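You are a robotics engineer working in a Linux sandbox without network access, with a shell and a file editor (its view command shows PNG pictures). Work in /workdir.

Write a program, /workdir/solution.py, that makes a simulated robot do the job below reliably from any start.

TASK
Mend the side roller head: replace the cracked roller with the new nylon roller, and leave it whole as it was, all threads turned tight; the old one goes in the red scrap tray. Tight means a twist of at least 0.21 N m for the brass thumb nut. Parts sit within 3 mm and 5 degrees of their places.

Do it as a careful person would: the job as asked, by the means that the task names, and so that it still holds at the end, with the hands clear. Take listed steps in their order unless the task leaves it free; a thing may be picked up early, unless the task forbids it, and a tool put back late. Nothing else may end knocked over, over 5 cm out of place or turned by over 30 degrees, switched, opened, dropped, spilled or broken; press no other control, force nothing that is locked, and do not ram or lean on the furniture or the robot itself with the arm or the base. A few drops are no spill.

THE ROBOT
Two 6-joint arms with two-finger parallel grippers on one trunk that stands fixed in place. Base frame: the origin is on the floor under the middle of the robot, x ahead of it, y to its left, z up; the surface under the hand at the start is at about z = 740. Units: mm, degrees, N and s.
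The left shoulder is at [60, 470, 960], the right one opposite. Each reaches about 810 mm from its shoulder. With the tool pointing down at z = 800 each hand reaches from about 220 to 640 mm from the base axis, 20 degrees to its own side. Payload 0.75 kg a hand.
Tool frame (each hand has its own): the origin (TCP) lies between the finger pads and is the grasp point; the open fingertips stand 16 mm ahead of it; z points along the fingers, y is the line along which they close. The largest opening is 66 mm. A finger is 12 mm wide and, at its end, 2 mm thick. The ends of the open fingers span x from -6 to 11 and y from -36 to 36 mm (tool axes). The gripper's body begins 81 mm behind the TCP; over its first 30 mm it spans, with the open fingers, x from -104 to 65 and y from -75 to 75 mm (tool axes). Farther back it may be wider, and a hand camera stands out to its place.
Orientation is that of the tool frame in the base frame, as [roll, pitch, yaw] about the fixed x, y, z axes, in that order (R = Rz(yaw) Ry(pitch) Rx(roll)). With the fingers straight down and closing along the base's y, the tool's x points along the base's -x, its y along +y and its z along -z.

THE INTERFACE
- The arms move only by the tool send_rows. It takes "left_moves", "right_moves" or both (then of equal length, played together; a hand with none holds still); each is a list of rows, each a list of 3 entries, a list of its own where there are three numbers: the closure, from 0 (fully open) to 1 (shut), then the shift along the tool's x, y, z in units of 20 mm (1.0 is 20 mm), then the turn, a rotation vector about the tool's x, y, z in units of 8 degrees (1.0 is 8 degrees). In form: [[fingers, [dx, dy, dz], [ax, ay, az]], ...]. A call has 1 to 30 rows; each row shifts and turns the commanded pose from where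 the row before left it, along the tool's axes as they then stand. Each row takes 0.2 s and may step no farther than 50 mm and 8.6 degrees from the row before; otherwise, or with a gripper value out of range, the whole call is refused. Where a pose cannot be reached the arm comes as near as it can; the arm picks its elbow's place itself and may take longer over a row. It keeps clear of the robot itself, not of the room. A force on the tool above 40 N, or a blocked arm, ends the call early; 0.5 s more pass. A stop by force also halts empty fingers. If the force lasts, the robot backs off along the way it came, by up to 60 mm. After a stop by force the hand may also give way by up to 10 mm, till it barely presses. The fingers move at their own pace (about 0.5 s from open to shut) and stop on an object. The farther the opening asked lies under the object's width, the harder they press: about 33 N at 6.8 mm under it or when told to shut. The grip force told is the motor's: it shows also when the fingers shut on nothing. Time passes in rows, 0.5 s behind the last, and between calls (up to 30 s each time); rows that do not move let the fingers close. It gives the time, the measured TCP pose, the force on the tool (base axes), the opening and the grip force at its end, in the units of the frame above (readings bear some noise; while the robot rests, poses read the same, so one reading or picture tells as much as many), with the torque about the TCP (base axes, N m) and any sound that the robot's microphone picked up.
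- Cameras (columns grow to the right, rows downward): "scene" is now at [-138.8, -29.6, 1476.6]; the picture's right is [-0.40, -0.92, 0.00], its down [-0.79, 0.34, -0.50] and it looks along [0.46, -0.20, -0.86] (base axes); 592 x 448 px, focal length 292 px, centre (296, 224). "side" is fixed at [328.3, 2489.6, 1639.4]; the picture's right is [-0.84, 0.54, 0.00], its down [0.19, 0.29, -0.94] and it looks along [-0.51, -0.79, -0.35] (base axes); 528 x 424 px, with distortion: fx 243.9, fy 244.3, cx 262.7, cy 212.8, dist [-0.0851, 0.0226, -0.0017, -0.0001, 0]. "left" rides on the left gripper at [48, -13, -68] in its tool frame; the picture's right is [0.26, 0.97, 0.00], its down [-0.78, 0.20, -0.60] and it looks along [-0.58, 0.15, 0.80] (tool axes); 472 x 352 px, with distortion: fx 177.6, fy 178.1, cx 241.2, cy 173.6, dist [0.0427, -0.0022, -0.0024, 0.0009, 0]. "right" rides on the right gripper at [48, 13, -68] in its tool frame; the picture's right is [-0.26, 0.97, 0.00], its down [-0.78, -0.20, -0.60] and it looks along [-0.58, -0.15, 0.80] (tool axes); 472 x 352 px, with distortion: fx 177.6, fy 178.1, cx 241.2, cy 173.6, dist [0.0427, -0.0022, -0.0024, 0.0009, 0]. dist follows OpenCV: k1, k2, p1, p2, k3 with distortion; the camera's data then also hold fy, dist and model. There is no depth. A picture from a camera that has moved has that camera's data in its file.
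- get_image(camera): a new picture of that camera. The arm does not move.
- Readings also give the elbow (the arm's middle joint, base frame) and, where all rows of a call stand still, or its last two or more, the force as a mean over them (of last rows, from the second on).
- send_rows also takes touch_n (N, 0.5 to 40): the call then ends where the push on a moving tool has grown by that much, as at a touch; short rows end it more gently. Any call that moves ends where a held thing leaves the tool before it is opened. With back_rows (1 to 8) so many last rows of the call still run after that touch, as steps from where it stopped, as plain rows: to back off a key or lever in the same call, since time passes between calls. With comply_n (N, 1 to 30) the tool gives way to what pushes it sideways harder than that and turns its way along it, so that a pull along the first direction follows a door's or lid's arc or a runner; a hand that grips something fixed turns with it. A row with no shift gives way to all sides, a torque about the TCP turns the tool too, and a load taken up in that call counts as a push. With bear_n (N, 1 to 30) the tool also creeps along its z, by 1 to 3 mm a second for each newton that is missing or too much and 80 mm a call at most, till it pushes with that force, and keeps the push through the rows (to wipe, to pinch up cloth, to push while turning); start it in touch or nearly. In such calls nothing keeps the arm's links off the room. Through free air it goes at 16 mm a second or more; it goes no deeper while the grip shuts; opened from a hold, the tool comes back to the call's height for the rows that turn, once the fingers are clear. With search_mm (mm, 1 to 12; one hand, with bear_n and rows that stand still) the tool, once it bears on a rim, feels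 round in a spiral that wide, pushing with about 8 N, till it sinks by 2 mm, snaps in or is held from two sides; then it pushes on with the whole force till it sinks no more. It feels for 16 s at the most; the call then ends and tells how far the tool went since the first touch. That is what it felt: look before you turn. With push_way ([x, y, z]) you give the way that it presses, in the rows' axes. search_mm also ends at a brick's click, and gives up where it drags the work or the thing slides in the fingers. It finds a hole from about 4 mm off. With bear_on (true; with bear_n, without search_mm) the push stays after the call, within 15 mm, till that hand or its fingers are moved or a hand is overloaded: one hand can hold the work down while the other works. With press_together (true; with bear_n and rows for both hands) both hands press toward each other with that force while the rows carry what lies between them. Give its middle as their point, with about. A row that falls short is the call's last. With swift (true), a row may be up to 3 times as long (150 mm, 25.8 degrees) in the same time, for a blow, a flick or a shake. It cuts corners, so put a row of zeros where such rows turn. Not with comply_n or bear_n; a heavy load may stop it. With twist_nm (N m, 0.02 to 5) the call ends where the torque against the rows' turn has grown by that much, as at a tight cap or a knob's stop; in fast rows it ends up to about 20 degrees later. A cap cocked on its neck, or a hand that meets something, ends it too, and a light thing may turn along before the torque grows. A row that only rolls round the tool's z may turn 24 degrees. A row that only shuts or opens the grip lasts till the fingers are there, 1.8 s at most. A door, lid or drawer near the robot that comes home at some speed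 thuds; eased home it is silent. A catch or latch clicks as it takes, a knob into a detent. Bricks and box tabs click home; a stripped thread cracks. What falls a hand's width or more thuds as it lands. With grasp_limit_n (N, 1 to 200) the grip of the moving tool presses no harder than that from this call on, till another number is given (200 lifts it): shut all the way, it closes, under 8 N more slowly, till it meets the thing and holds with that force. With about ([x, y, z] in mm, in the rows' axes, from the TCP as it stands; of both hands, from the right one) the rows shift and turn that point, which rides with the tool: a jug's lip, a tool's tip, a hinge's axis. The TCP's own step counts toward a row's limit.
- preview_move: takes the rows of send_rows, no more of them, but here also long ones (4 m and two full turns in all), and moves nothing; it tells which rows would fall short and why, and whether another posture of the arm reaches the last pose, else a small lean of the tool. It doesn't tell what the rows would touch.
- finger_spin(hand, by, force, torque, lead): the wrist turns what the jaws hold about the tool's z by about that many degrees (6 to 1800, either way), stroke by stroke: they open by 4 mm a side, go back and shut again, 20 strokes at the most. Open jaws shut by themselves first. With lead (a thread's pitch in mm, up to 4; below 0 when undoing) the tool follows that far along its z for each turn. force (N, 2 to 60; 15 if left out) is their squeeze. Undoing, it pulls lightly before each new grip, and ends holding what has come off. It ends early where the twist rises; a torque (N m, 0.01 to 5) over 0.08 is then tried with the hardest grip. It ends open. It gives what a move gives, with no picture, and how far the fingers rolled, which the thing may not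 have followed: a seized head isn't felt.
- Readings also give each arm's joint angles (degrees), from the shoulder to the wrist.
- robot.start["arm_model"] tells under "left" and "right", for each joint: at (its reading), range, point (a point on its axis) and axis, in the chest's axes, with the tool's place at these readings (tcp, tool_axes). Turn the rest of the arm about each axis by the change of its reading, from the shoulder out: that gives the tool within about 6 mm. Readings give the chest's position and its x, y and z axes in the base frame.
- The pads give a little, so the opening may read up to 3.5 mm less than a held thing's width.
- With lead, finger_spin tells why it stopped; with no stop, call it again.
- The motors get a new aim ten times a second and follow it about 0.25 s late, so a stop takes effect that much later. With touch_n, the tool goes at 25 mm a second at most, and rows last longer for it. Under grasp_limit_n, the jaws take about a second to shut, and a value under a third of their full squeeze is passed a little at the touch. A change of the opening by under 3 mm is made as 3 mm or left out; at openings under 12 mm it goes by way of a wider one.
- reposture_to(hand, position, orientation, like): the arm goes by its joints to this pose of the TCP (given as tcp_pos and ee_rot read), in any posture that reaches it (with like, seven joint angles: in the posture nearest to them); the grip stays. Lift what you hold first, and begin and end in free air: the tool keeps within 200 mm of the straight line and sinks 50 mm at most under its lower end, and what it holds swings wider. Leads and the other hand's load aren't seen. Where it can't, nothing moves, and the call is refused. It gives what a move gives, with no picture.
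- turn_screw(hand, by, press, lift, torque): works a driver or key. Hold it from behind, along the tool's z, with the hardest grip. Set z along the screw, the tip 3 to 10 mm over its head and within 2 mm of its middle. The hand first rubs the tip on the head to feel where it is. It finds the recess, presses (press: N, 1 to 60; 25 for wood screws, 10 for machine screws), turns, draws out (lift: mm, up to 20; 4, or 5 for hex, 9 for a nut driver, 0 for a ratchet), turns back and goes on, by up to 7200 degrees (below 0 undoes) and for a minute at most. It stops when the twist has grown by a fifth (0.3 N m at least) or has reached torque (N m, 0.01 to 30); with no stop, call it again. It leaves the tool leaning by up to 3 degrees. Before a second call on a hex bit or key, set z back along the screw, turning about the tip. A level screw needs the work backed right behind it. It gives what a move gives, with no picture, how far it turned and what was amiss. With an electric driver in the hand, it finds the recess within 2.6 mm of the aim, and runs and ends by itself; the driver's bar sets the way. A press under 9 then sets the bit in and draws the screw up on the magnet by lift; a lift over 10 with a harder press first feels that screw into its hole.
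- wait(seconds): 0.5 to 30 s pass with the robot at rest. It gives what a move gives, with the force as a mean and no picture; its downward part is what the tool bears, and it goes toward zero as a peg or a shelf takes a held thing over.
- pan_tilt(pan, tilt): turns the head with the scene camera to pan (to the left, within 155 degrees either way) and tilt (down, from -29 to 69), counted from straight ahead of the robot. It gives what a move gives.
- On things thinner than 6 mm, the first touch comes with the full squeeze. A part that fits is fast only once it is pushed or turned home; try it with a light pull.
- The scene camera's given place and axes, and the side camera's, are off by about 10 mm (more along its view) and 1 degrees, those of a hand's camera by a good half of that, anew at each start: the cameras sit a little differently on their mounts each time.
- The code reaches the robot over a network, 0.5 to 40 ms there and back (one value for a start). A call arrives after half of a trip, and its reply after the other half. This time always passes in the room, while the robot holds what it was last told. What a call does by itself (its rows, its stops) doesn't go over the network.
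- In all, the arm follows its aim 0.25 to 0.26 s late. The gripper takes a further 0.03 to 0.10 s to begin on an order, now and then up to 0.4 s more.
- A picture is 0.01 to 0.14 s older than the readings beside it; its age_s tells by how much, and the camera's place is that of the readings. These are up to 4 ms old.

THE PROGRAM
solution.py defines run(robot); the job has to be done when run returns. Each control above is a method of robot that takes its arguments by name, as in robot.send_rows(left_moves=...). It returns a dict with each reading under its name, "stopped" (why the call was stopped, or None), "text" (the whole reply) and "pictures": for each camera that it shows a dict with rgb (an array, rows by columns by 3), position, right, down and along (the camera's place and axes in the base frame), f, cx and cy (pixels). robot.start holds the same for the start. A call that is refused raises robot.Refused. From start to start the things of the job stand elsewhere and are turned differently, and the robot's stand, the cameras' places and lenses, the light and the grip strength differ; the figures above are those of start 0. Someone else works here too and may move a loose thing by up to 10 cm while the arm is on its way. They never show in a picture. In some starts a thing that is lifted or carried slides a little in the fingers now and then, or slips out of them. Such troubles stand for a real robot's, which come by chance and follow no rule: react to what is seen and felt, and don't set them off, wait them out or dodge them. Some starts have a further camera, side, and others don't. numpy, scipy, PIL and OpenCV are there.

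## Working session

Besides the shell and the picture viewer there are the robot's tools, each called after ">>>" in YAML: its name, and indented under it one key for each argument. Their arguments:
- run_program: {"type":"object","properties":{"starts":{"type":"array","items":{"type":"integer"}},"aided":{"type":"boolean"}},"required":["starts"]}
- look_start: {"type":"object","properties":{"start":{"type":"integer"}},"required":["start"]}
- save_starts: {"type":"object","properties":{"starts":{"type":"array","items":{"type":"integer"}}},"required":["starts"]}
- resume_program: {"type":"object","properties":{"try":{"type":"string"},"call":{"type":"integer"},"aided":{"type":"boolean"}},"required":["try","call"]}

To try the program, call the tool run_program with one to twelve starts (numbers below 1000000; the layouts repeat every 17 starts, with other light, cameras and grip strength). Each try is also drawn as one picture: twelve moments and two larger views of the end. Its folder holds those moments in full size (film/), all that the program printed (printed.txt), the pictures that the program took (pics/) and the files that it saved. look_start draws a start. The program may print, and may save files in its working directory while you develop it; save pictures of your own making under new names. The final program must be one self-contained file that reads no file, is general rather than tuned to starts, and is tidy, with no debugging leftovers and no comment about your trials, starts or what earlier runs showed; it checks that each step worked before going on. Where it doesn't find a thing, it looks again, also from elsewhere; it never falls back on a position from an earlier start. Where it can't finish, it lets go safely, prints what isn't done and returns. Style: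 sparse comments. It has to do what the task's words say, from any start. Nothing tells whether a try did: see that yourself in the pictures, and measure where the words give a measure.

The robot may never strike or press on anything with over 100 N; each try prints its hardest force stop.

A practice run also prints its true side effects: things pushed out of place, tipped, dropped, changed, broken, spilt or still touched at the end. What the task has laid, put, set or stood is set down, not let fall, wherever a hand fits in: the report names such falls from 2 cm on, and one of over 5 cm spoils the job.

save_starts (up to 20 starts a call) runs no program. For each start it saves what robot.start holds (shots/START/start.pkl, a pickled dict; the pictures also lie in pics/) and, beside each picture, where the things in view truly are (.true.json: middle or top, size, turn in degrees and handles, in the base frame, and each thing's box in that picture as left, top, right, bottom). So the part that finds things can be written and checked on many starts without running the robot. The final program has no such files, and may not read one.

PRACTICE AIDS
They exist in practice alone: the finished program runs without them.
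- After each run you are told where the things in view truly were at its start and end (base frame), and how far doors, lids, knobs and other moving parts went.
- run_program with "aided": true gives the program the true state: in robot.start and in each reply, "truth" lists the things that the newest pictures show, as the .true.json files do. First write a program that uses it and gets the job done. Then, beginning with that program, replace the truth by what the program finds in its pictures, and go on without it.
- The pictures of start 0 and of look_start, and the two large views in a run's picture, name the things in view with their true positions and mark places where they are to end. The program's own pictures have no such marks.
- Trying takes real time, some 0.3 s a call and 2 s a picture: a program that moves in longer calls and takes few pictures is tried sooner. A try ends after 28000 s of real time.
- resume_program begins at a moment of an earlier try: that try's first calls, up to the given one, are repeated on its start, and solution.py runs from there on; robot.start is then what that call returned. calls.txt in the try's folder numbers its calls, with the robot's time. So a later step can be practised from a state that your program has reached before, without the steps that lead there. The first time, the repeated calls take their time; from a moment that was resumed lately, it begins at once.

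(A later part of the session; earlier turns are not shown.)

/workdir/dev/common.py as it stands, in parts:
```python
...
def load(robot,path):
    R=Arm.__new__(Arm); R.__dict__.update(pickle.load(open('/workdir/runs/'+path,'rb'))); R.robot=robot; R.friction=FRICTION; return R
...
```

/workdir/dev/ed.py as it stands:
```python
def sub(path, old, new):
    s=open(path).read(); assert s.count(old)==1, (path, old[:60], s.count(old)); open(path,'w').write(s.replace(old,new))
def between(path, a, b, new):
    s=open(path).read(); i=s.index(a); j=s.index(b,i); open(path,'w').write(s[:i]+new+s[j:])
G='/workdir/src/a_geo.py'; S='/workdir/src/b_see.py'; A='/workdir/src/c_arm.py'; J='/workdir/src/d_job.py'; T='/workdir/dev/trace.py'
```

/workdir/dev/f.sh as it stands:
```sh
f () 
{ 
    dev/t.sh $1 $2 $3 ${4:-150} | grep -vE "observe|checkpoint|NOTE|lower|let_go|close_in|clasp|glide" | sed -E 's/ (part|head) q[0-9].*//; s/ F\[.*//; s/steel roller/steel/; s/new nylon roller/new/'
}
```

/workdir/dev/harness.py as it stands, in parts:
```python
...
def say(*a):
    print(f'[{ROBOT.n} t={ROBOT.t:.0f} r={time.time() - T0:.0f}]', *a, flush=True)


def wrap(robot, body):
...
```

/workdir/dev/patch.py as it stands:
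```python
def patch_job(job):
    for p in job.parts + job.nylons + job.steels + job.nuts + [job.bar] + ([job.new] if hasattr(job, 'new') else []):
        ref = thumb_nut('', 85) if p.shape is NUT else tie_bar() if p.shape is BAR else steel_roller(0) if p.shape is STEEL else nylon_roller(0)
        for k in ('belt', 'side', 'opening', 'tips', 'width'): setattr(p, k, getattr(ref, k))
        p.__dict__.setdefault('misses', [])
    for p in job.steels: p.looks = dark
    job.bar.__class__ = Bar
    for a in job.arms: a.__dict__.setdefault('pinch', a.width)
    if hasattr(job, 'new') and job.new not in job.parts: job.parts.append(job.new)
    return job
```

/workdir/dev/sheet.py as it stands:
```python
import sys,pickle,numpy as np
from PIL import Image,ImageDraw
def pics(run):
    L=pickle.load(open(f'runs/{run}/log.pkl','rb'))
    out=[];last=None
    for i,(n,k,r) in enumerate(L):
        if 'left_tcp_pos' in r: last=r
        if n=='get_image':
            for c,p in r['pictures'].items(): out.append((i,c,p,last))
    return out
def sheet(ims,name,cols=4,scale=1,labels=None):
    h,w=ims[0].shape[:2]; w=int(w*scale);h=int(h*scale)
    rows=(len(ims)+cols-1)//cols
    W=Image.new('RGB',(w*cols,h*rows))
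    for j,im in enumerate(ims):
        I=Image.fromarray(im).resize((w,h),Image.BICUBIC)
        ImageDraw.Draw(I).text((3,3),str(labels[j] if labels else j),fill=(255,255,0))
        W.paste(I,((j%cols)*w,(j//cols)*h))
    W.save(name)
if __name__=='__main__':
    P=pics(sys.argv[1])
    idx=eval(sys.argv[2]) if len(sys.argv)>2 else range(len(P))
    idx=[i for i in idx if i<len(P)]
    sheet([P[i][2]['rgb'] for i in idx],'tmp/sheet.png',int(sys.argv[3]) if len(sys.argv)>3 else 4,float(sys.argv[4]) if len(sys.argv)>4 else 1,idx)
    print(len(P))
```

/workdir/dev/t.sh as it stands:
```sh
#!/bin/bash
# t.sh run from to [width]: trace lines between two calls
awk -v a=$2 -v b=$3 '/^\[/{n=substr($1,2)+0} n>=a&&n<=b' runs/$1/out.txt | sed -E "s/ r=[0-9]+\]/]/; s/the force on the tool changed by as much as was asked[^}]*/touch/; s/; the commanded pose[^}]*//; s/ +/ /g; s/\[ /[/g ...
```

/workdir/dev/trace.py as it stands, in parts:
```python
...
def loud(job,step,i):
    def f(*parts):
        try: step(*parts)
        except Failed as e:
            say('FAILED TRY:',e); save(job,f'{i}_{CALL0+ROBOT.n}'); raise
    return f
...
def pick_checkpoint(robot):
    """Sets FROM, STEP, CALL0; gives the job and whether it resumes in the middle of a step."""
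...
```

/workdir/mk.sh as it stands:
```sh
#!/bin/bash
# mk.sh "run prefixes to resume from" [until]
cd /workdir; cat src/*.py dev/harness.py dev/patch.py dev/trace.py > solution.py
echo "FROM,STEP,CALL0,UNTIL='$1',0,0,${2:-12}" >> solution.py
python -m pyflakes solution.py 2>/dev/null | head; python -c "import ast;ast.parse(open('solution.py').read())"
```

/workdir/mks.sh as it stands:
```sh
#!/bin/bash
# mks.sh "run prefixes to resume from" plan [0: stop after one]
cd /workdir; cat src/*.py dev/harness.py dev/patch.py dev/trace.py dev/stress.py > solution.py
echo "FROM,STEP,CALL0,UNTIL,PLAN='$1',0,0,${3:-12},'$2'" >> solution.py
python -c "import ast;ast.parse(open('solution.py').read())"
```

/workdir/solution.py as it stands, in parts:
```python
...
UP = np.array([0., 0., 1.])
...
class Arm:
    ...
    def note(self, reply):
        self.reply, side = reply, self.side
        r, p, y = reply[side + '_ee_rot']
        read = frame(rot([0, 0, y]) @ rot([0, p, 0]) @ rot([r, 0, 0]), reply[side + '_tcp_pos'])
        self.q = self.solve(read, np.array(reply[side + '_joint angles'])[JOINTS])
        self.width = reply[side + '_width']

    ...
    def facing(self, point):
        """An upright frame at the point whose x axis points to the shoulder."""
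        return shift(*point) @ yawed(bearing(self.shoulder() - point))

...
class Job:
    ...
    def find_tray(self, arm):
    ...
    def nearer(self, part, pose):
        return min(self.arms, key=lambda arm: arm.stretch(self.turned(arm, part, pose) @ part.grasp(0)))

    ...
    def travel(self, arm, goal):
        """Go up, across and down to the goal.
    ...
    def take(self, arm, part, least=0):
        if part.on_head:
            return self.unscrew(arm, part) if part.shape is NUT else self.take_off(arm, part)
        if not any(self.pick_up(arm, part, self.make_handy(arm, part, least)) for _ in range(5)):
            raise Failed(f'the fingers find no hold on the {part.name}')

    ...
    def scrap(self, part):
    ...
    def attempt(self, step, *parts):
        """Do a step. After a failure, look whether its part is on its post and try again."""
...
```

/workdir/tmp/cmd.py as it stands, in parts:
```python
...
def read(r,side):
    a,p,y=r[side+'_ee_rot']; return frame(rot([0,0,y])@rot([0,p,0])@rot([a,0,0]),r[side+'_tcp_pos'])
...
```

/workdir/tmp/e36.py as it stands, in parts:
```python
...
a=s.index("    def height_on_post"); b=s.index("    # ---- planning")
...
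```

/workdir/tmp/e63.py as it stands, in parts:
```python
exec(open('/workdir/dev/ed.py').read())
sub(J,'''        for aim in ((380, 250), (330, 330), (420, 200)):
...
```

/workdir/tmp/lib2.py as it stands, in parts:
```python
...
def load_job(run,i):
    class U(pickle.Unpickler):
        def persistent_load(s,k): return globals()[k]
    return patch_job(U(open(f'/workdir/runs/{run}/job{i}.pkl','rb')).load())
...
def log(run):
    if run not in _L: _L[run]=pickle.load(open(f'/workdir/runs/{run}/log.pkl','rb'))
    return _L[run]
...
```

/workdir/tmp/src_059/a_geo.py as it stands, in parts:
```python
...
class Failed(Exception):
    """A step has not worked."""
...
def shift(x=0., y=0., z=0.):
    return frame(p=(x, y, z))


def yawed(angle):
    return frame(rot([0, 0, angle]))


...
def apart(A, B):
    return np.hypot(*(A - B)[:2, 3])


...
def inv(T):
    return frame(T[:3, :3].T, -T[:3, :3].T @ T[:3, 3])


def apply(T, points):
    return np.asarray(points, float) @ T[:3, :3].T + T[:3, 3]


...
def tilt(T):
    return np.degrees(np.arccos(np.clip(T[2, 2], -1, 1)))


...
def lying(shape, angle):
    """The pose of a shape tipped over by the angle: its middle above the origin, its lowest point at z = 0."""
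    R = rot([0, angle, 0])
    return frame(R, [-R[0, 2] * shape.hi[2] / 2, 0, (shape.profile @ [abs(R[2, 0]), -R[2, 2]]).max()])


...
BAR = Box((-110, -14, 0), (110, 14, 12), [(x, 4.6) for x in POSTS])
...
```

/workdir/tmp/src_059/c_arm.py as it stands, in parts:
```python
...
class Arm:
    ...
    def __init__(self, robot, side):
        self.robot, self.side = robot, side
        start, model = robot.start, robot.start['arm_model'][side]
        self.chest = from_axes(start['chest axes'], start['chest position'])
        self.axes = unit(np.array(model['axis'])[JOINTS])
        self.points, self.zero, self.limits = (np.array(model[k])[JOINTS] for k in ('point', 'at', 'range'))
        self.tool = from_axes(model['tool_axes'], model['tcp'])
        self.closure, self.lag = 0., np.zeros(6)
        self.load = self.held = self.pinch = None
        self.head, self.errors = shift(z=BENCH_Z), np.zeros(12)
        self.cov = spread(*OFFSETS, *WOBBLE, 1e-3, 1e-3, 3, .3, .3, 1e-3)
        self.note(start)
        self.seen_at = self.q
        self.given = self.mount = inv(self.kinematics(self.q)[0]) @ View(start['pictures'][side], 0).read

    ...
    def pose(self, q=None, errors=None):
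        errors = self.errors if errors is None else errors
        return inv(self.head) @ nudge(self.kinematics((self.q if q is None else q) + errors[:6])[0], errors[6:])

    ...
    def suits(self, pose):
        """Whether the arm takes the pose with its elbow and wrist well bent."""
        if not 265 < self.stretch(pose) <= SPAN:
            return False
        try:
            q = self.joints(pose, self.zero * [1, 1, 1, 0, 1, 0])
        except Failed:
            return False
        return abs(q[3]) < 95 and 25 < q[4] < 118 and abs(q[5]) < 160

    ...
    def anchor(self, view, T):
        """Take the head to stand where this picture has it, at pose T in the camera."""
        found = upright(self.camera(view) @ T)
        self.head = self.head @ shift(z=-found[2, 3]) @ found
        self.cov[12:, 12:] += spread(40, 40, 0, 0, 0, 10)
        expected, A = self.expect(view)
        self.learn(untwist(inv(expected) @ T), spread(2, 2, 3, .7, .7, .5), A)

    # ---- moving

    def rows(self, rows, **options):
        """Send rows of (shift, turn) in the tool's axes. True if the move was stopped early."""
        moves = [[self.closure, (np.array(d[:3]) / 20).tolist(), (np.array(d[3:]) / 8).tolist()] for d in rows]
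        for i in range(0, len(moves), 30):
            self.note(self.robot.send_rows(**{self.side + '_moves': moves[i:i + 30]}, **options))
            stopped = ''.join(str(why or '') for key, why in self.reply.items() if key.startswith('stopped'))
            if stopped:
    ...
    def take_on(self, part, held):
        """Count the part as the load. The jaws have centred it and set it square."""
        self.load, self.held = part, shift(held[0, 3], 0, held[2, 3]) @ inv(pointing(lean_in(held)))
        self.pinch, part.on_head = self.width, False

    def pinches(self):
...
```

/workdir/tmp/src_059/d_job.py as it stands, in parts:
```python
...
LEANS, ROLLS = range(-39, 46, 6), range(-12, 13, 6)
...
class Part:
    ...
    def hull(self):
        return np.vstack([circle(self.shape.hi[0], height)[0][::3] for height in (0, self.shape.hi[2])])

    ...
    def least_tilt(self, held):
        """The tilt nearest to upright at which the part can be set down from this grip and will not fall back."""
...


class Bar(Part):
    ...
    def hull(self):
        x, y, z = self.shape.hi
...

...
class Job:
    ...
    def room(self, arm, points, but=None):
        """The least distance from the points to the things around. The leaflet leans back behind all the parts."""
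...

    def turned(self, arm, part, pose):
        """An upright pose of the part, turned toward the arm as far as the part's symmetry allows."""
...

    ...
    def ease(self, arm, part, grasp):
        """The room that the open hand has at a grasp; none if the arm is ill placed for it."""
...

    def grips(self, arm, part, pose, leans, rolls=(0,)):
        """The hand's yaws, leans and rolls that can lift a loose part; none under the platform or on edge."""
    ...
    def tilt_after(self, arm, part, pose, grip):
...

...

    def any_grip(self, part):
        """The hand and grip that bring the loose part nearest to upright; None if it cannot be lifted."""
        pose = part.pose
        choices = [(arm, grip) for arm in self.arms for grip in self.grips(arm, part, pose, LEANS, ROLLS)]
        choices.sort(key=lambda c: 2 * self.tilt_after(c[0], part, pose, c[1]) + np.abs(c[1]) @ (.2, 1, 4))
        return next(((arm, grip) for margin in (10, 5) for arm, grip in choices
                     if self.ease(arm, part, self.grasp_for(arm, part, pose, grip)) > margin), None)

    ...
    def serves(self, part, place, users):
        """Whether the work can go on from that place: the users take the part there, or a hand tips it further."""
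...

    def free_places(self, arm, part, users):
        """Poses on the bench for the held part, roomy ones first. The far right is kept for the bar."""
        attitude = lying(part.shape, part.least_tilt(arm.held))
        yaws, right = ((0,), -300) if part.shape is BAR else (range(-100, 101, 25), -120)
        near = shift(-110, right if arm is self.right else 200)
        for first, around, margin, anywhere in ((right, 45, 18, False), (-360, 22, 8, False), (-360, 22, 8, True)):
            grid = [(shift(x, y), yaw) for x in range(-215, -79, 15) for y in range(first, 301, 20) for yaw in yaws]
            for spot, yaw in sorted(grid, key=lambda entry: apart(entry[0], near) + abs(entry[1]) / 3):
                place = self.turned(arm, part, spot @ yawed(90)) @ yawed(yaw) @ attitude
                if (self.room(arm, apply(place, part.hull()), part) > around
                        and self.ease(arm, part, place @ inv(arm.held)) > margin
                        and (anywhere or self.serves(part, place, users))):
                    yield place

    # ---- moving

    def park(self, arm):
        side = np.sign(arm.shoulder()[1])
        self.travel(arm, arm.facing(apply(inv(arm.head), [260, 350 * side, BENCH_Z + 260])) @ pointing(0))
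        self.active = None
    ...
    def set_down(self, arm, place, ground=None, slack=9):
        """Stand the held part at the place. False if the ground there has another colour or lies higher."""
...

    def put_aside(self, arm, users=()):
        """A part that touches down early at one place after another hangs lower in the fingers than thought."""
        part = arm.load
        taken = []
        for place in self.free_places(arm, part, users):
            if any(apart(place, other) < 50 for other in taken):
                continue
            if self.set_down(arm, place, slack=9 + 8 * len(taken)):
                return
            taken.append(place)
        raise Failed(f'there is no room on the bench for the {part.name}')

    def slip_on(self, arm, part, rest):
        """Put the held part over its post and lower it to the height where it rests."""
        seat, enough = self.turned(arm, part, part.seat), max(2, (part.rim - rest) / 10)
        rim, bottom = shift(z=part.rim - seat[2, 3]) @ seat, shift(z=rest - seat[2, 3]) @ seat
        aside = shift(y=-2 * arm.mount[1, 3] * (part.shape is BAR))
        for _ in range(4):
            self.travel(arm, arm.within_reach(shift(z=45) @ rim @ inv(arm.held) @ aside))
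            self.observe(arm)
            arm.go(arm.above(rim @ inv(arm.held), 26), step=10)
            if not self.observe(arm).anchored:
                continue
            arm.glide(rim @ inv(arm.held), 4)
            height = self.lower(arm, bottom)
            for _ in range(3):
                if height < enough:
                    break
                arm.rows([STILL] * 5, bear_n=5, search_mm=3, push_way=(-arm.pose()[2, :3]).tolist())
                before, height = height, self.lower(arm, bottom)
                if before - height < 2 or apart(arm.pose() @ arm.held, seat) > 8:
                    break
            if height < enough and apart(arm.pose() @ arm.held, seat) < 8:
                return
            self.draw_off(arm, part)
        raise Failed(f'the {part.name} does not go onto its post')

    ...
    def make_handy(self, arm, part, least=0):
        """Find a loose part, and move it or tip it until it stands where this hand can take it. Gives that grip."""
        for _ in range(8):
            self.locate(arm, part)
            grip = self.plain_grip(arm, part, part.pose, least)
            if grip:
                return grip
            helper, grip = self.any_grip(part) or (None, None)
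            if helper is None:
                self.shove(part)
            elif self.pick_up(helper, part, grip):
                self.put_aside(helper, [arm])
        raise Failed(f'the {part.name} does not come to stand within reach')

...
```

View /workdir/tmp/v371.png

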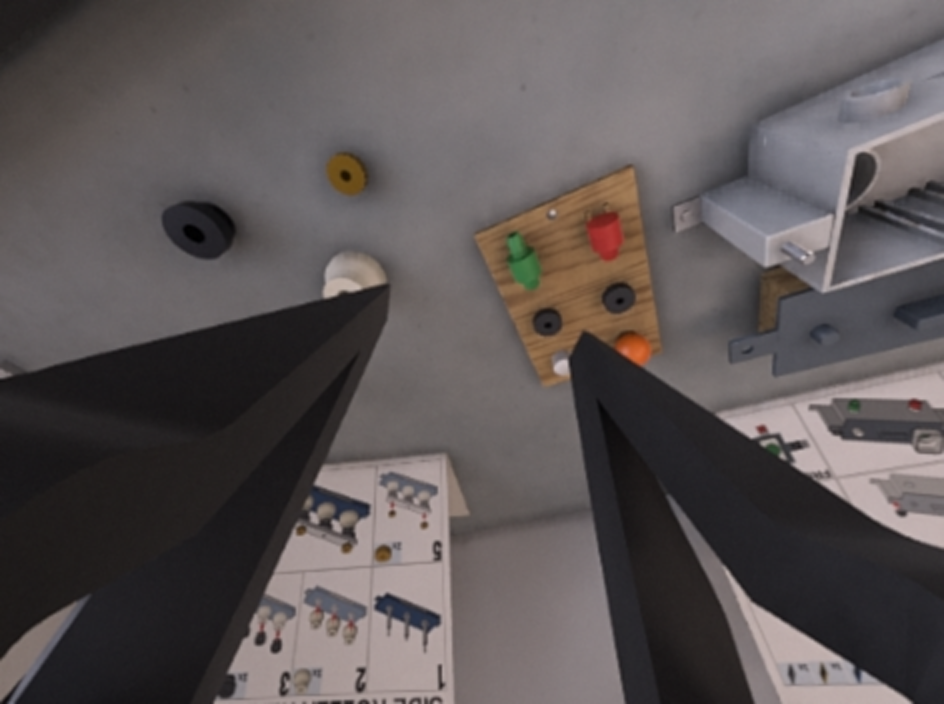

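View /workdir/tmp/v365.png

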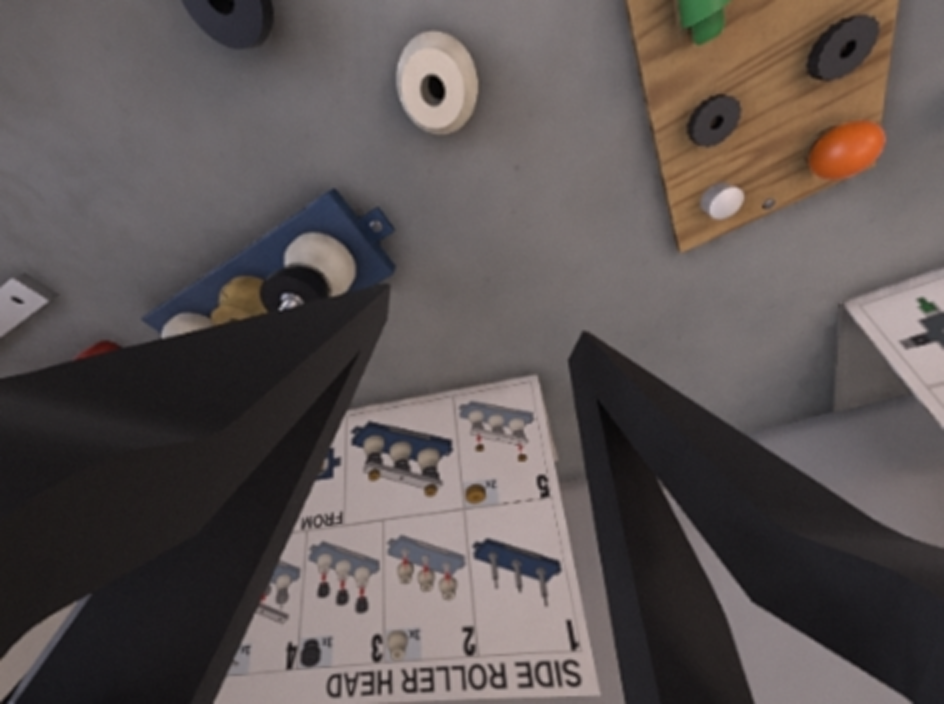

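```bash
cd /workdir && cat > tmp/b4.py <<'EOF'
exec(open('/workdir/tmp/lib2.py').read())
run='060_start73'
job=load_job(run,'24_376')
for p in job.parts:
    if not p.on_head: print('  ',p.name,p.pose[:3,3].round(),'tilt',round(tilt(p.pose)))
L=log(run); seen={}
for n,(name,k,r) in enumerate(L):
    if n<340: continue
    tr=r.get('truth') or []
    for t in (tr if isinstance(tr,list) else tr.get('things',[])):
        if 'nut' in t.get('name',''):
            key=(t['name'],tuple(np.round(np.array(t.get('middle',t.get('top')))/10).astype(int)))
            seen.setdefault(key,[]).append(n)
for k,v in seen.items(): print(k,v[0],v[-1],len(v))
print(job.right.head[:3,3])
EOF
python tmp/b4.py
```

```text
   steel roller [-151.  160.    1.] tilt 0
   tie bar [-110. -300.    1.] tilt 0
   right thumb nut [-139.  299.    2.] tilt 0
   left thumb nut [-24.  47.   0.] tilt 0
   new nylon roller [-56. 246.   1.] tilt 0Traceback (most recent call last):
  File "/workdir/tmp/b4.py", line 12, in <module>
    key=(t['name'],tuple(np.round(np.array(t.get('middle',t.get('top')))/10).astype(int)))
                                  ~~~~~~~~~~~~~~~~~~~~~~~~~~~~~~~~~~~~~~^~~
TypeError: unsupported operand type(s) for /: 'NoneType' and 'int'
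```

```bash
cd /workdir && cat > tmp/b4.py <<'EOF'
exec(open('/workdir/tmp/lib2.py').read())
run='060_start73'
job=load_job(run,'24_376')
L=log(run); seen={}
print([t for t in L[371][2]['truth'] if 'nut' in str(t)][:1])
for n,(name,k,r) in enumerate(L):
    if n<340: continue
    for t in (r.get('truth') or []):
        if 'nut' in str(t):
            pos=next(v for k,v in t.items() if isinstance(v,list) and len(v)==3)
            seen.setdefault(tuple(np.round(apply(inv(job.right.head),pos)/20).astype(int)*20),[]).append(n)
for k,v in seen.items(): print([int(x) for x in k],v[0],v[-1],len(v))
EOF
python tmp/b4.py; cat runs/060_start73/printed.txt | tail -20
```

```text
[{'name': 'brass thumb nut', 'centre': [313.0, 130.0, 748.0], 'size': [30.0, 30.0, 16.0], 'yaw': -145.0, 'tilt': 0, 'foot_top_z': [740.0, 756.0]}]
[-100, -120, 0] 340 343 4
[-160, 300, 0] 340 640 178
[40, 480, 20] 340 640 185
[40, 420, 20] 340 640 184
[-120, -120, 40] 344 345 2
[-160, 300, 20] 611 612 2
```

```bash
cd /workdir && python dev/vs.py 060_start73 "[352,354,356,358,360,362,368,374,376]" 3 1; ls -t tmp/*.png tmp/*.jpg 2>/dev/null | head -3; cat dev/vs.py
```

```text
tmp/sheet.png
tmp/v371.png
tmp/v365.png
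import sys,glob,cv2,numpy as np
run=sys.argv[1]; fs=sorted(glob.glob(f'runs/{run}/v*.jpg'))
sel=eval(sys.argv[2]) if len(sys.argv)>2 and sys.argv[2] else None
if sel is not None: fs=[f for f in fs if int(f[-7:-4]) in sel]
cols=int(sys.argv[3]) if len(sys.argv)>3 else 3; sc=float(sys.argv[4]) if len(sys.argv)>4 else .6
ims=[]
for f in fs:
    im=cv2.resize(cv2.imread(f),None,fx=sc,fy=sc,interpolation=cv2.INTER_AREA); cv2.putText(im,f[-7:-4],(4,16),0,.55,(0,255,255),2); ims.append(im)
while len(ims)%cols: ims.append(ims[0]*0)
cv2.imwrite('tmp/sheet.png',np.vstack([np.hstack(ims[i:i+cols]) for i in range(0,len(ims),cols)]))
```

View /workdir/runs/060_start73/film.png

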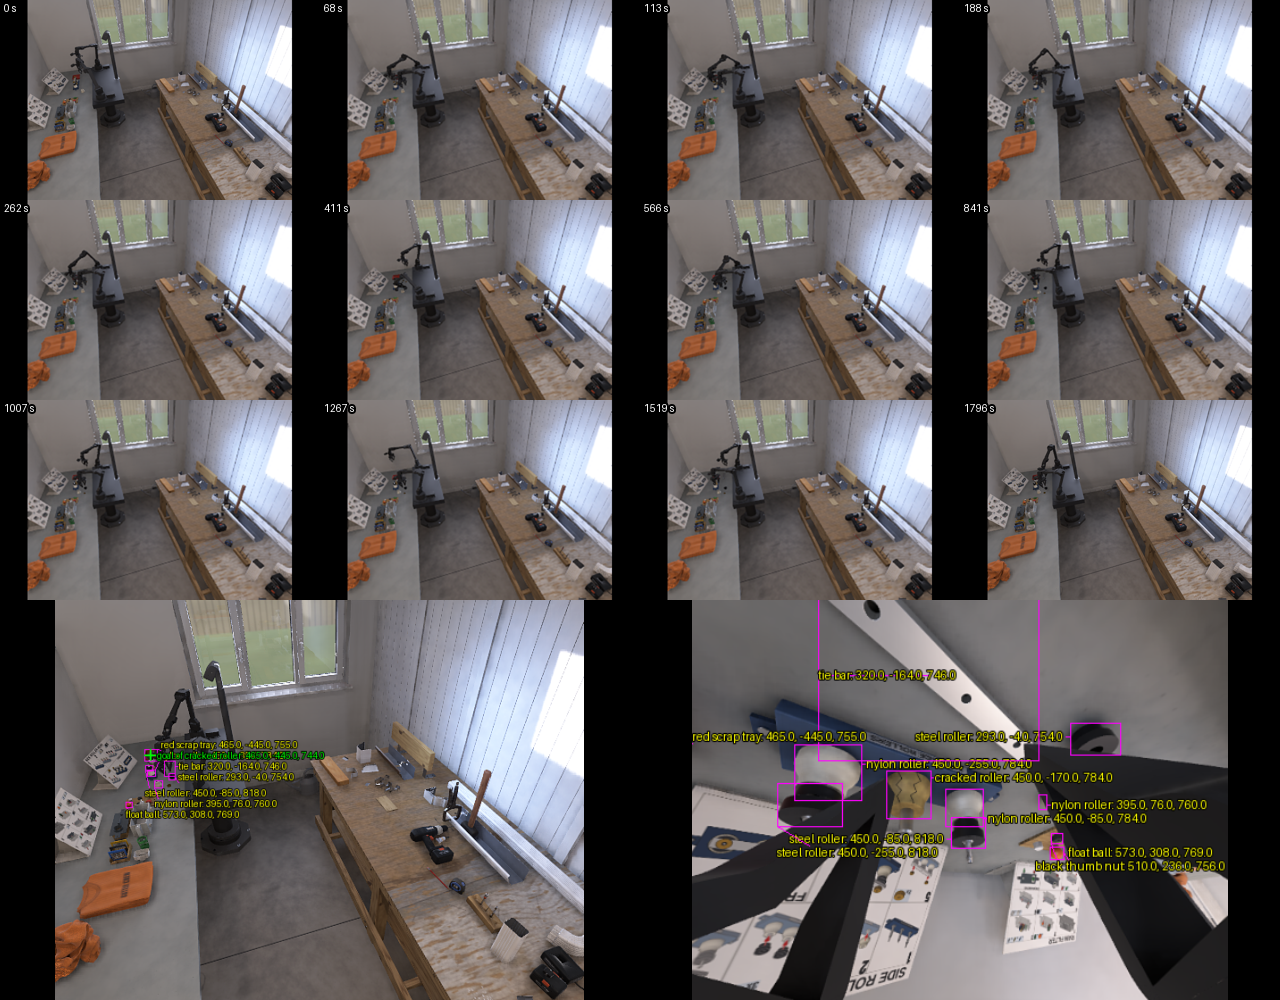

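```bash
cd /workdir && cat > tmp/b5.py <<'EOF'
import pickle,glob,numpy as np
for d in sorted(glob.glob('/workdir/runs/058_*'))+sorted(glob.glob('/workdir/runs/060_*')):
    L=pickle.load(open(d+'/log.pkl','rb'))
    out=[]
    for side in ('left','right'):
        q=np.array([r[side+'_joint angles'] for _,_,r in L if side+'_joint angles' in r])
        out.append((side,q[:,1].max().round(),(q[:,1]>60).sum()))
    print(d[-12:],out)
EOF
python tmp/b5.py
```

```text
/058_start54 [('left', np.float64(57.0), np.int64(0)), ('right', np.float64(54.0), np.int64(0))]
/058_start55 [('left', np.float64(50.0), np.int64(0)), ('right', np.float64(58.0), np.int64(0))]
/058_start58 [('left', np.float64(59.0), np.int64(0)), ('right', np.float64(64.0), np.int64(6))]
/058_start59 [('left', np.float64(47.0), np.int64(0)), ('right', np.float64(66.0), np.int64(11))]
/058_start60 [('left', np.float64(50.0), np.int64(0)), ('right', np.float64(60.0), np.int64(0))]
/058_start61 [('left', np.float64(60.0), np.int64(0)), ('right', np.float64(62.0), np.int64(8))]
/058_start62 [('left', np.float64(50.0), np.int64(0)), ('right', np.float64(63.0), np.int64(6))]
/058_start63 [('left', np.float64(58.0), np.int64(0)), ('right', np.float64(65.0), np.int64(6))]
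/058_start64 [('left', np.float64(58.0), np.int64(0)), ('right', np.float64(62.0), np.int64(4))]
/058_start65 [('left', np.float64(58.0), np.int64(0)), ('right', np.float64(63.0), np.int64(6))]
/058_start66 [('left', np.float64(58.0), np.int64(0)), ('right', np.float64(63.0), np.int64(4))]
/058_start67 [('left', np.float64(58.0), np.int64(0)), ('right', np.float64(61.0), np.int64(2))]
/060_start68 [('left', np.float64(68.0), np.int64(11)), ('right', np.float64(69.0), np.int64(6))]
/060_start69 [('left', np.float64(62.0), np.int64(4)), ('right', np.float64(70.0), np.int64(26))]
/060_start70 [('left', np.float64(62.0), np.int64(3)), ('right', np.float64(67.0), np.int64(11))]
/060_start73 [('left', np.float64(66.0), np.int64(2)), ('right', np.float64(68.0), np.int64(11))]
/060_start75 [('left', np.float64(64.0), np.int64(6)), ('right', np.float64(63.0), np.int64(9))]
/060_start80 [('left', np.float64(62.0), np.int64(2)), ('right', np.float64(58.0), np.int64(0))]
```

```bash
cd /workdir && cat > tmp/e70.py <<'EOF'
exec(open('/workdir/dev/ed.py').read())
sub(A, '''        """Whether the arm takes the pose with its elbow and wrist well bent."""''',
       '''        """Whether the arm takes the pose with its elbow and wrist well bent and no joint near its stop."""''')
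sub(A, "return abs(q[3]) < 95 and 25 < q[4] < 118 and abs(q[5]) < 160", "return q[1] < 65 and abs(q[3]) < 95 and 25 < q[4] < 118 and abs(q[5]) < 160")
sub(A, "        self.load = self.held = self.pinch = None\n", "        self.load = self.held = self.pinch = self.tried = None\n")
sub(A, "        self.pinch, part.on_head = self.width, False\n", "        self.pinch, self.tried, part.on_head = self.width, [], False\n")
between(J, "    def any_grip(self, part):", "        return next(((arm, grip) for margin in (10, 5)", '''    def any_grip(self, part, user):
        """The hand and grip that bring the loose part nearest to upright; None if it cannot be lifted.

        There is little room to pass the bar on, so its user had better take it."""
        pose, detour = part.pose, 60 * (part.shape is BAR)
        choices = [(arm, grip) for arm in self.arms for grip in self.grips(arm, part, pose, LEANS, ROLLS)]
        choices.sort(key=lambda c: 2 * self.tilt_after(c[0], part, pose, c[1]) + np.abs(c[1]) @ (.2, 1, 4)
                     + detour * (c[0] is not user))
''')
sub(J, "self.any_grip(part) or", "self.any_grip(part, arm) or")
between(J, "    def free_places(self, arm, part, users):", "    # ---- moving", '''    def free_places(self, arm, part, users):
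        """Poses on the bench for the held part, roomy ones first. The far right is kept for the bar.

        Where none serves, any will do that lies toward the users, or at last the one that the part came from."""
        attitude = lying(part.shape, part.least_tilt(arm.held))
        yaws, right = ((0,), -300) if part.shape is BAR else (range(-100, 101, 25), -120)
        for first, around, margin, anywhere in ((right, 45, 18, False), (-360, 22, 8, False), (-360, 22, 8, True)):
            near = shift(-110, right if (users[0] if users and anywhere else arm) is self.right else 200)
            grid = [(shift(x, y), yaw) for x in range(-215, -79, 15) for y in range(first, 301, 20) for yaw in yaws]
            for spot, yaw in sorted(grid, key=lambda entry: apart(entry[0], near) + abs(entry[1]) / 3):
                place = self.turned(arm, part, spot @ yawed(90)) @ yawed(yaw) @ attitude
                if (self.room(arm, apply(place, part.hull()), part) > around
                        and self.ease(arm, part, place @ inv(arm.held)) > margin
                        and (anywhere or self.serves(part, place, users))):
                    yield place
        if apart(part.pose, part.seat) > 12:
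            yield arm.taken_at @ arm.held

''')
between(J, "    def put_aside(self, arm, users=()):", "    def slip_on", '''    def put_aside(self, arm, users=()):
        """A part that touches down early at one place after another hangs lower in the fingers than thought."""
        part = arm.load
        for place in self.free_places(arm, part, users):
            if all(apart(place, other) >= 50 for other in arm.tried):
                arm.tried.append(place)
                if self.set_down(arm, place, slack=1 + 8 * len(arm.tried)):
                    return
        raise Failed(f'there is no room on the bench for the {part.name}')

''')
sub(A, "self.pinch, self.tried, part.on_head = self.width, [], False", "self.pinch, self.taken_at, self.tried, part.on_head = self.width, self.pose(), [], False")
sub(A, "self.pinch = self.tried = None", "self.pinch = self.taken_at = self.tried = None")
EOF
python tmp/e70.py && diff -r src tmp/src_059 | head -100; grep -n "any_grip" dev/*.py | cut -c1-160
```

```text
diff -r src/c_arm.py tmp/src_059/c_arm.py
35c35
<         self.load = self.held = self.pinch = self.taken_at = self.tried = None
---
>         self.load = self.held = self.pinch = None
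87c87
<         """Whether the arm takes the pose with its elbow and wrist well bent and no joint near its stop."""
---
>         """Whether the arm takes the pose with its elbow and wrist well bent."""
94c94
<         return q[1] < 65 and abs(q[3]) < 95 and 25 < q[4] < 118 and abs(q[5]) < 160
---
>         return abs(q[3]) < 95 and 25 < q[4] < 118 and abs(q[5]) < 160
262c262
<         self.pinch, self.taken_at, self.tried, part.on_head = self.width, self.pose(), [], False
---
>         self.pinch, part.on_head = self.width, False
diff -r src/d_job.py tmp/src_059/d_job.py
542,546c542,544
<     def any_grip(self, part, user):
<         """The hand and grip that bring the loose part nearest to upright; None if it cannot be lifted.
< 
<         There is little room to pass the bar on, so its user had better take it."""
<         pose, detour = part.pose, 60 * (part.shape is BAR)
---
>     def any_grip(self, part):
>         """The hand and grip that bring the loose part nearest to upright; None if it cannot be lifted."""
>         pose = part.pose
548,549c546
<         choices.sort(key=lambda c: 2 * self.tilt_after(c[0], part, pose, c[1]) + np.abs(c[1]) @ (.2, 1, 4)
<                      + detour * (c[0] is not user))
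---
>         choices.sort(key=lambda c: 2 * self.tilt_after(c[0], part, pose, c[1]) + np.abs(c[1]) @ (.2, 1, 4))
578,580c575
<         """Poses on the bench for the held part, roomy ones first. The far right is kept for the bar.
< 
<         Where none serves, any will do that lies toward the users, or at last the one that the part came from."""
---
>         """Poses on the bench for the held part, roomy ones first. The far right is kept for the bar."""
582a578
>         near = shift(-110, right if arm is self.right else 200)
584d579
<             near = shift(-110, right if (users[0] if users and anywhere else arm) is self.right else 200)
592,593d586
<         if apart(part.pose, part.seat) > 12:
<             yield arm.taken_at @ arm.held
753a747
>         taken = []
755,758c749,753
<             if all(apart(place, other) >= 50 for other in arm.tried):
<                 arm.tried.append(place)
<                 if self.set_down(arm, place, slack=1 + 8 * len(arm.tried)):
<                     return
---
>             if any(apart(place, other) < 50 for other in taken):
>                 continue
>             if self.set_down(arm, place, slack=9 + 8 * len(taken)):
>                 return
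>             taken.append(place)
820c815
<             helper, grip = self.any_grip(part, arm) or (None, None)
---
>             helper, grip = self.any_grip(part) or (None, None)
dev/trace.py:52:for n in 'any_hold any_grip'.split(): traced(Job,n,lambda j,a,r:'')
```

```bash
cd /workdir && cat dev/trace.py | cut -c1-220; grep -n "=====" runs/058_start60/out.txt; grep -h "FAILED TRY" runs/05[0-8]_*/out.txt runs/040_*/out.txt | sed -E 's/^\[[^]]*\] //' | sort | uniq -c | sort -rn | head -20
```

```text
# ================= development tracing =================
import os, functools
DEPTH=[0]; FITS=[]
def short(x):
    if isinstance(x,Arm): return x.side[0].upper()
    if isinstance(x,Part): return x.name
    if callable(x): return x.__name__
    if isinstance(x,View): return 'view'+('' if getattr(x,'anchored',0) else '(free)')
    if isinstance(x,np.ndarray) and x.shape==(4,4): return str(np.round(x[:3,3],1))
    if isinstance(x,np.ndarray): return 'array'
    if isinstance(x,(float,np.floating)): return f'{x:.2f}'
    if isinstance(x,(tuple,list)): return '('+' '.join(short(y) for y in x[:3])+')'
    return str(x)
def state(arm):
    P=arm.pose(); s=f'tcp{P[:3,3].round(1)} w{arm.width}'
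    if arm.load:
        Q=P@arm.held; s+=f' load{Q[:3,3].round(1)} tilt{rotvec(Q[:3,:3]@upright(Q)[:3,:3].T)[:2].round(1)}'+(f' yaw{bearing(Q[:,0]):.2f}' if arm.load.shape is BAR else '')
    return s+f" F{arm.reply[arm.side+'_ft_force']} tw{arm.twist_felt():.2f}"
def truth_of(part,arm):
    t=ROBOT.truth or []; t=t if isinstance(t,list) else t['things']
    key='brass' if part.shape is NUT else 'bar' if part.shape is BAR else 'steel' if part.shape is STEEL else 'crack' if 'crack' in part.name else 'nylon'
    c=[(apply(inv(arm.head),a['centre']),a.get('tilt',0)) for a in t if key in a['name'] and 'centre' in a]
    return ' '.join(f'{p.round()}t{k:.0f}' for p,k in c if abs(p[0])>12 or k>5 or abs(abs(p[1])-85)>12)
def traced(cls,name,post=None):
    f=getattr(cls,name)
    def g(self,*a,**k):
        DEPTH[0]+=1
        try: r=f(self,*a,**k)
        except Exception as e:
            say(' '*DEPTH[0]+name,*map(short,a),'RAISED',type(e).__name__,e); raise
        finally: DEPTH[0]-=1
        arm=self if isinstance(self,Arm) else next((x for x in a if isinstance(x,Arm)),None)
        say(' '*DEPTH[0]+name,*map(short,a),'->',short(r),*([post(self,a,r)] if post else [state(arm)] if arm else []))
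        return r
    setattr(cls,name,g)
_fit=Fit.__init__
def fit_init(self,view,T,cov,bodies,*a,**k):
    _fit(self,view,T,cov,bodies,*a,**k); self.n=len(bodies); view.__dict__.setdefault('fits',[]).append(self)
Fit.__init__=fit_init
def show(view):
    F=[f for f in view.__dict__.get('fits',[]) if f.uv is not None]; G=[f for f in F if f.quality>.5] or F[-1:]
    view.__dict__.setdefault('no',ROBOT.n)
    dump(view,f'v{view.no:03d}',np.vstack([f.uv for f in G]) if G else None,np.concatenate([f.agrees for f in G]) if G else None)
    new=F[view.__dict__.get('told',0):]; view.told=len(F)
    return ' | '.join(f"{'head' if f.n>1 else 'part'} q{f.quality:.2f} n{f.count} x{f.x.round(1)}" for f in sorted(new,key=lambda f:-f.quality)[:3])
LAST=[None]
traced(Job,'observe',lambda j,a,r:LAST.__setitem__(0,r) or show(r))
traced(Job,'spot',lambda j,a,r:short(a[1].pose)+f' tilt{tilt(a[1].pose):.0f} TRUE '+truth_of(a[1],a[0])+' '+show(LAST[0]))
traced(Job,'sightings',lambda j,a,r:' '.join(f'tilt{tilt(p):.0f}' for p in r[:3])+' TRUE '+truth_of(a[1],a[0])+' '+show(LAST[0]))
for n in 'any_hold any_grip'.split(): traced(Job,n,lambda j,a,r:'')
traced(Job,'pose_on_post',lambda j,a,r:('' if r is None else f'tilt{tilt(r):.1f} ')+show(a[1]))
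traced(Job,'find_tray',lambda j,a,r:short(j.tray))
traced(Job,'calibrate',lambda j,a,r:untwist(inv(a[0].given)@a[0].mount))
traced(Job,'find_head',lambda j,a,r:str(untwist(a[0].head))+str(a[0].errors[:6]))
for n in 'find_cracked make_handy pick_up free_hand shove close_in clasp draw_off lower set_down slip_on unscrew screw_down let_go reach_for'.split(): traced(Job,n)
traced(Arm,'glide')
for n in 'stroke tighten'.split(): traced(Strokes,n,lambda s,a,r:state(s.arm))
traced(Job,'colours_around',lambda j,a,r:f'n{len(r)} red{red(*r.T).mean():.2f}')
_rows=Arm.rows
def rows_(self,rows,**k):
    try: return _rows(self,rows,**k)
    finally:
        r=self.reply; e={a:b for a,b in r.items() if a not in ROBOT.start and a!='truth' and 'mean' not in a and 'allow' not in a and 'so far' not in a}
        e={a:b for a,b in e.items() if not(a.startswith('stopped in') and ('touch_n' in k or 'twist_nm' in k) and 'grew' in b)}
        if e: say('      NOTE',str(e)[:330],state(self) if 'search_mm' in k else '')
Arm.rows=rows_
def save(job,i):
    arms=job.arms
    for a in arms: a.robot=None
    job.robot=None
    import copyreg
    names={id(v):k for k,v in globals().items() if isinstance(v,(Box,Lathe)) or callable(v) and k in('golden','yellowed','grey','white','dark')}
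    class P(pickle.Pickler):
        def persistent_id(s,o):
            if isinstance(o,type) and o.__name__ in('Job','Arm','Part','Bar'): return o.__name__
            return names.get(id(o))
    P(open(f'job{i}.pkl','wb')).dump(job)
    for a in arms: a.robot=ROBOT
    job.robot=ROBOT; say(f'===== checkpoint {i} call {CALL0+ROBOT.n}')
def restore(path,note=True):
    class U(pickle.Unpickler):
        def persistent_load(s,k): return globals()[k]
    job=U(open('/workdir/runs/'+path,'rb')).load(); job.robot=ROBOT
    for a in job.arms*note: a.robot=ROBOT; a.note(ROBOT.start)
    return patch_job(job)
def loud(job,step,i):
    def f(*parts):
        try: step(*parts)
        except Failed as e:
            say('FAILED TRY:',e); save(job,f'{i}_{CALL0+ROBOT.n}'); raise
    return f
def _fix102(job): job.active=job.right; job.steel.pose=shift(-256,-64)@lying(STEEL,77); job.right.closure=0.
def _fix111(job): job.active=job.right; job.bar.pose=shift(-100,-150)@yawed(90); job.bar.on_head=False; job.right.closure=0.
def _fix106(job):
    arm=job.active=job.right; arm.closure=1.; arm.take_on(job.steel,inv(job.steel.grasp(5))); job.nuts[0].pose=shift(-125,-120)
BORROW={662:('042_start102/job8.pkl',8,_fix102),331:('042_start106/job5.pkl',5,_fix106),306:('042_start111/job4.pkl',4,_fix111)}
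def pick_checkpoint(robot):
    """Sets FROM, STEP, CALL0; gives the job and whether it resumes in the middle of a step."""
    import glob,re
    global FROM,STEP,CALL0
    best=[]; st=robot.start
    far=lambda r:sum(np.abs(np.array(r[s+'_tcp_pos'])-st[s+'_tcp_pos']).sum() for s in('left','right'))
    dirs=sum([glob.glob('/workdir/runs/'+a+'*') for a in FROM.split()],[])
    for d in dirs:
        for t,i,c in re.findall(r't=(\d+).*checkpoint (\S+) call (\d+)',open(d+'/out.txt').read()):
            if abs(float(t)-st['time_s'])<6:
                j=restore(os.path.basename(d)+f'/job{i}.pkl',False)
                best.append((round(sum(np.abs(np.array(a.reply[a.side+'_tcp_pos'])-st[a.side+'_tcp_pos']).sum() for a in j.arms)),-int(i.split('_')[0]),i,os.path.basename(d),int(c)))
    if best and min(best)[0]<15:
        e,_,i,FROM,CALL0=min(best); STEP=-_; say('resuming',FROM,i,CALL0,e)
        return restore(f'{FROM}/job{i}.pkl'),'_' in i
    if BORROW.get(round(st['time_s'])):
        path,STEP,fix=BORROW[round(st['time_s'])]; job=restore(path); fix(job); say('borrowing',path); return job,True
    for d in dirs:
        out=open(d+'/out.txt').read()
        for n,t in re.findall(r'\[(\d+) t=(\d+).*left the tool',out):
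            if abs(float(t)-st['time_s'])<1.5:
                L=pickle.load(open(d+'/log.pkl','rb')); n=int(n)
                if far(L[n][2])>6: continue
                STEP=max(int(i) for i,c in re.findall(r'checkpoint (\d+) call (\d+)',out) if int(c)<n); FROM=os.path.basename(d); CALL0=n
                job=restore(f'{FROM}/job{STEP}.pkl'); side=next(k for k in L[n][1] if k.endswith('_moves'))[:-6]
                arm=job.active=getattr(job,side); arm.closure=L[n][1][side+'_moves'][-1][0]; part=job.steps()[STEP-1][2]
                if 'stroke' not in next((l for l in out.splitlines() if l.startswith(f'[{n} ') and 'RAISED' in l),'stroke'):
                    arm.load,arm.held,part.on_head=part,inv(part.grasp(tilt(arm.pose()@pointing(0)))),False
                say('resuming at a slip',FROM,STEP,n,part.name,state(arm)); return job,True
    raise RuntimeError('no checkpoint')
def body(robot):
    job,broken=pick_checkpoint(robot) if FROM and robot.start['time_s']>0 else (Job(robot),False)
    if STEP==0: save(job,0); job.attempt(loud(job,job.survey,0))
    for i,(name,step,part) in enumerate(job.steps(),1):
        if i<STEP or i>=UNTIL: continue
        if broken:
            def step(*parts,real=step,first=[1]):
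                if first: first.pop(); raise Failed('resumed')
                real(*parts)
        else: save(job,i)
        say('=====',name); job.attempt(loud(job,step,i),part); broken=False
    save(job,UNTIL)
    if UNTIL>=12: job.attempt(job.withdraw); say('ALL DONE')
def run(robot): wrap(robot,body)
1:[0 t=0 r=0] ===== checkpoint 0 call 0
11:[22 t=27 r=20] ===== checkpoint 1 call 22
12:[22 t=27 r=20] ===== lay the new roller ready
28:[37 t=75 r=158] ===== checkpoint 1_37 call 37
47:[60 t=114 r=190] ===== checkpoint 2 call 60
48:[60 t=114 r=190] ===== take off the left thumb nut
67:[100 t=203 r=246] ===== checkpoint 3 call 100
68:[100 t=203 r=246] ===== take off the right thumb nut
87:[135 t=286 r=296] ===== checkpoint 4 call 135
88:[135 t=286 r=296] ===== take off the tie bar
101:[155 t=312 r=315] ===== checkpoint 5 call 155
102:[155 t=312 r=315] ===== take off the steel roller
115:[175 t=338 r=331] ===== checkpoint 6 call 175
116:[175 t=338 r=331] ===== put the cracked roller in the scrap tray
134:[198 t=372 r=354] ===== checkpoint 7 call 198
135:[198 t=372 r=354] ===== fit the new roller
161:[227 t=417 r=392] ===== checkpoint 8 call 227
162:[227 t=417 r=392] ===== refit the steel roller
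182:[250 t=446 r=419] ===== checkpoint 9 call 250
183:[250 t=446 r=419] ===== refit the tie bar
202:[272 t=480 r=449] ===== checkpoint 10 call 272
203:[272 t=480 r=449] ===== refit and tighten the right thumb nut
236:[333 t=591 r=534] ===== checkpoint 11 call 333
237:[333 t=591 r=534] ===== refit and tighten the left thumb nut
270:[391 t=702 r=619] ===== checkpoint 12 call 391
     50 FAILED TRY: test drop
     10 FAILED TRY: the tie bar does not come to stand within reach
      6 FAILED TRY: a part has slipped in the right hand
      5 FAILED TRY: the tie bar lies where no hand can take it
      5 FAILED TRY: the steel roller does not come to stand within reach
      4 FAILED TRY: the steel roller is not to be seen
      3 FAILED TRY: the steel roller lies where no hand can take it
      2 FAILED TRY: there is no room on the bench for the steel roller
      2 FAILED TRY: the right camera does not make out its fingers
      2 FAILED TRY: resumed
      1 FAILED TRY: the fingers have caught on something beside the left thumb nut
      1 FAILED TRY: a part has slipped out of the right hand
      1 FAILED TRY: a part has slipped in the left hand
```

```bash
cd /workdir && python - <<'EOF'
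s=open('dev/patch.py').read()
if 'taken_at' not in s:
    s=s.replace("    for a in job.arms: a.__dict__.setdefault('pinch', a.width)\n","    for a in job.arms: a.__dict__.setdefault('pinch', a.width); a.__dict__.setdefault('tried', []); a.__dict__.setdefault('taken_at', a.pose())\n")
    open('dev/patch.py','w').write(s)
EOF
cat > dev/traydrop.py <<'EOF'


def traydrop(robot):
    job,broken=pick_checkpoint(robot)
    part=job.old; arm=job.nearer(part,part.seat); first=[1]
    def step(part):
        if first:
            first.pop(); job.find_tray(arm); job.take(arm,part)
            job.travel(arm,shift(z=75)@arm.facing(job.tray[:3,3]+4*UP)@inv(arm.held))
            arm.closure=0.; arm.note(ROBOT.send_rows(**{arm.side+'_moves':[[0.,[0,0,0],[0,0,0]]]*3})); say('DROPPED')
            raise Failed('test drop')
        job.scrap(part)
    job.attempt(loud(job,step,6),part); job.attempt(job.withdraw); say('ALL DONE')
def run(robot): wrap(robot,traydrop)
EOF
./mk.sh "058_start60"; cat dev/traydrop.py >> solution.py
```

```text
(no output)
```

>>> resume_program:
  try: "058_start60"
  call: 175
  aided: true

```text
start 60: the program ran to its end; ended at 378 s after 27 calls; force stops 0; side effects: none; picture: runs/061_start60/film.png
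truly, at the start (base frame, mm): nylon roller middle [450.0, 65.0, 784.0], turned -90.0 degrees; steel roller middle [450.0, 65.0, 818.0], turned -90.0 degrees; nylon roller middle [483.0, 229.0, 760.0], turned -70.0 degrees; steel roller middle [450.0, -20.0, 818.0], turned -90.0 degrees; nylon roller middle [450.0, -105.0, 784.0], turned -90.0 degrees; steel roller middle [450.0, -105.0, 818.0], turned -90.0 degrees; tie bar middle [450.0, -20.0, 839.0], turned -90.0 degrees; brass thumb nut middle [450.0, 65.0, 853.0], turned -90.0 degrees; brass thumb nut middle [450.0, -105.0, 853.0], turned -90.0 degrees; cracked roller middle [450.0, -20.0, 784.0], turned -90.0 degrees; former scrap top [465.0, -295.0, 744.0], turned -90.0 degrees; roller leaflet middle [663.0, 23.0, 873.0], turned -86.0 degrees; hose spigot middle [433.0, 386.0, 765.0], turned -90.0 degrees; red scrap tray middle [465.0, -295.0, 755.0], turned -90.0 degrees; drain plug middle [443.0, 458.0, 765.0], turned -90.0 degrees
truly, at the end (base frame, mm): nylon roller middle [450.0, 65.0, 784.0], turned -90.0 degrees; steel roller middle [450.0, 65.0, 818.0], turned -90.0 degrees; nylon roller middle [296.0, 79.0, 760.0], turned -103.0 degrees; steel roller middle [312.0, -59.0, 754.0], turned -103.0 degrees; nylon roller middle [450.0, -105.0, 784.0], turned -90.0 degrees; steel roller middle [450.0, -105.0, 818.0], turned -90.0 degrees; tie bar middle [342.0, -317.0, 746.0], turned -90.0 degrees; brass thumb nut middle [342.0, 179.0, 748.0], turned 141.0 degrees; brass thumb nut middle [342.0, -138.0, 748.0], turned -161.0 degrees; cracked roller middle [464.0, -288.0, 764.0], turned -114.0 degrees; former scrap top [465.0, -295.0, 744.0], turned -90.0 degrees; hose spigot middle [433.0, 386.0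, 765.0], turned -90.0 degrees; drain plug middle [443.0, 458.0, 765.0], turned -90.0 degrees; red scrap tray middle [465.0, -295.0, 755.0], turned -90.0 degrees
```

```bash
cd /workdir; . dev/f.sh; f 061_start60 0 40 200; cat runs/061_start60/printed.txt | tail
```

```text
[0 t=338] resuming 058_start60 6 175 6
[2 t=342] find_tray R -> None [15.3 -276.3 0.]
[11 t=353] reach_for R cracked roller [-0.6 -0.7 67.] -> None tcp[-0. -1. 67.6] w65.5
[14 t=359] draw_off R cracked roller -> None tcp[-1.3 -2.9 155.1] w39.7 load[-0.4 -1.5 113.6] tilt[2.5 -1.5]
[16 t=364] DROPPED
[16 t=364] FAILED TRY: test drop
[20 t=368] free_hand -> None
[22 t=370] spot R cracked roller [15.7 -275. 0.] fit_any_way -> True [12.9 -268.9 5.2] tilt0 TRUE [13. -260. 26.]t0
[26 t=375] free_hand -> None
[27 t=378] ALL DONE
```

```bash
cd /workdir && ./mks.sh "060" "sbnrlbsrlb" 0 && echo built
```

```text
built
```

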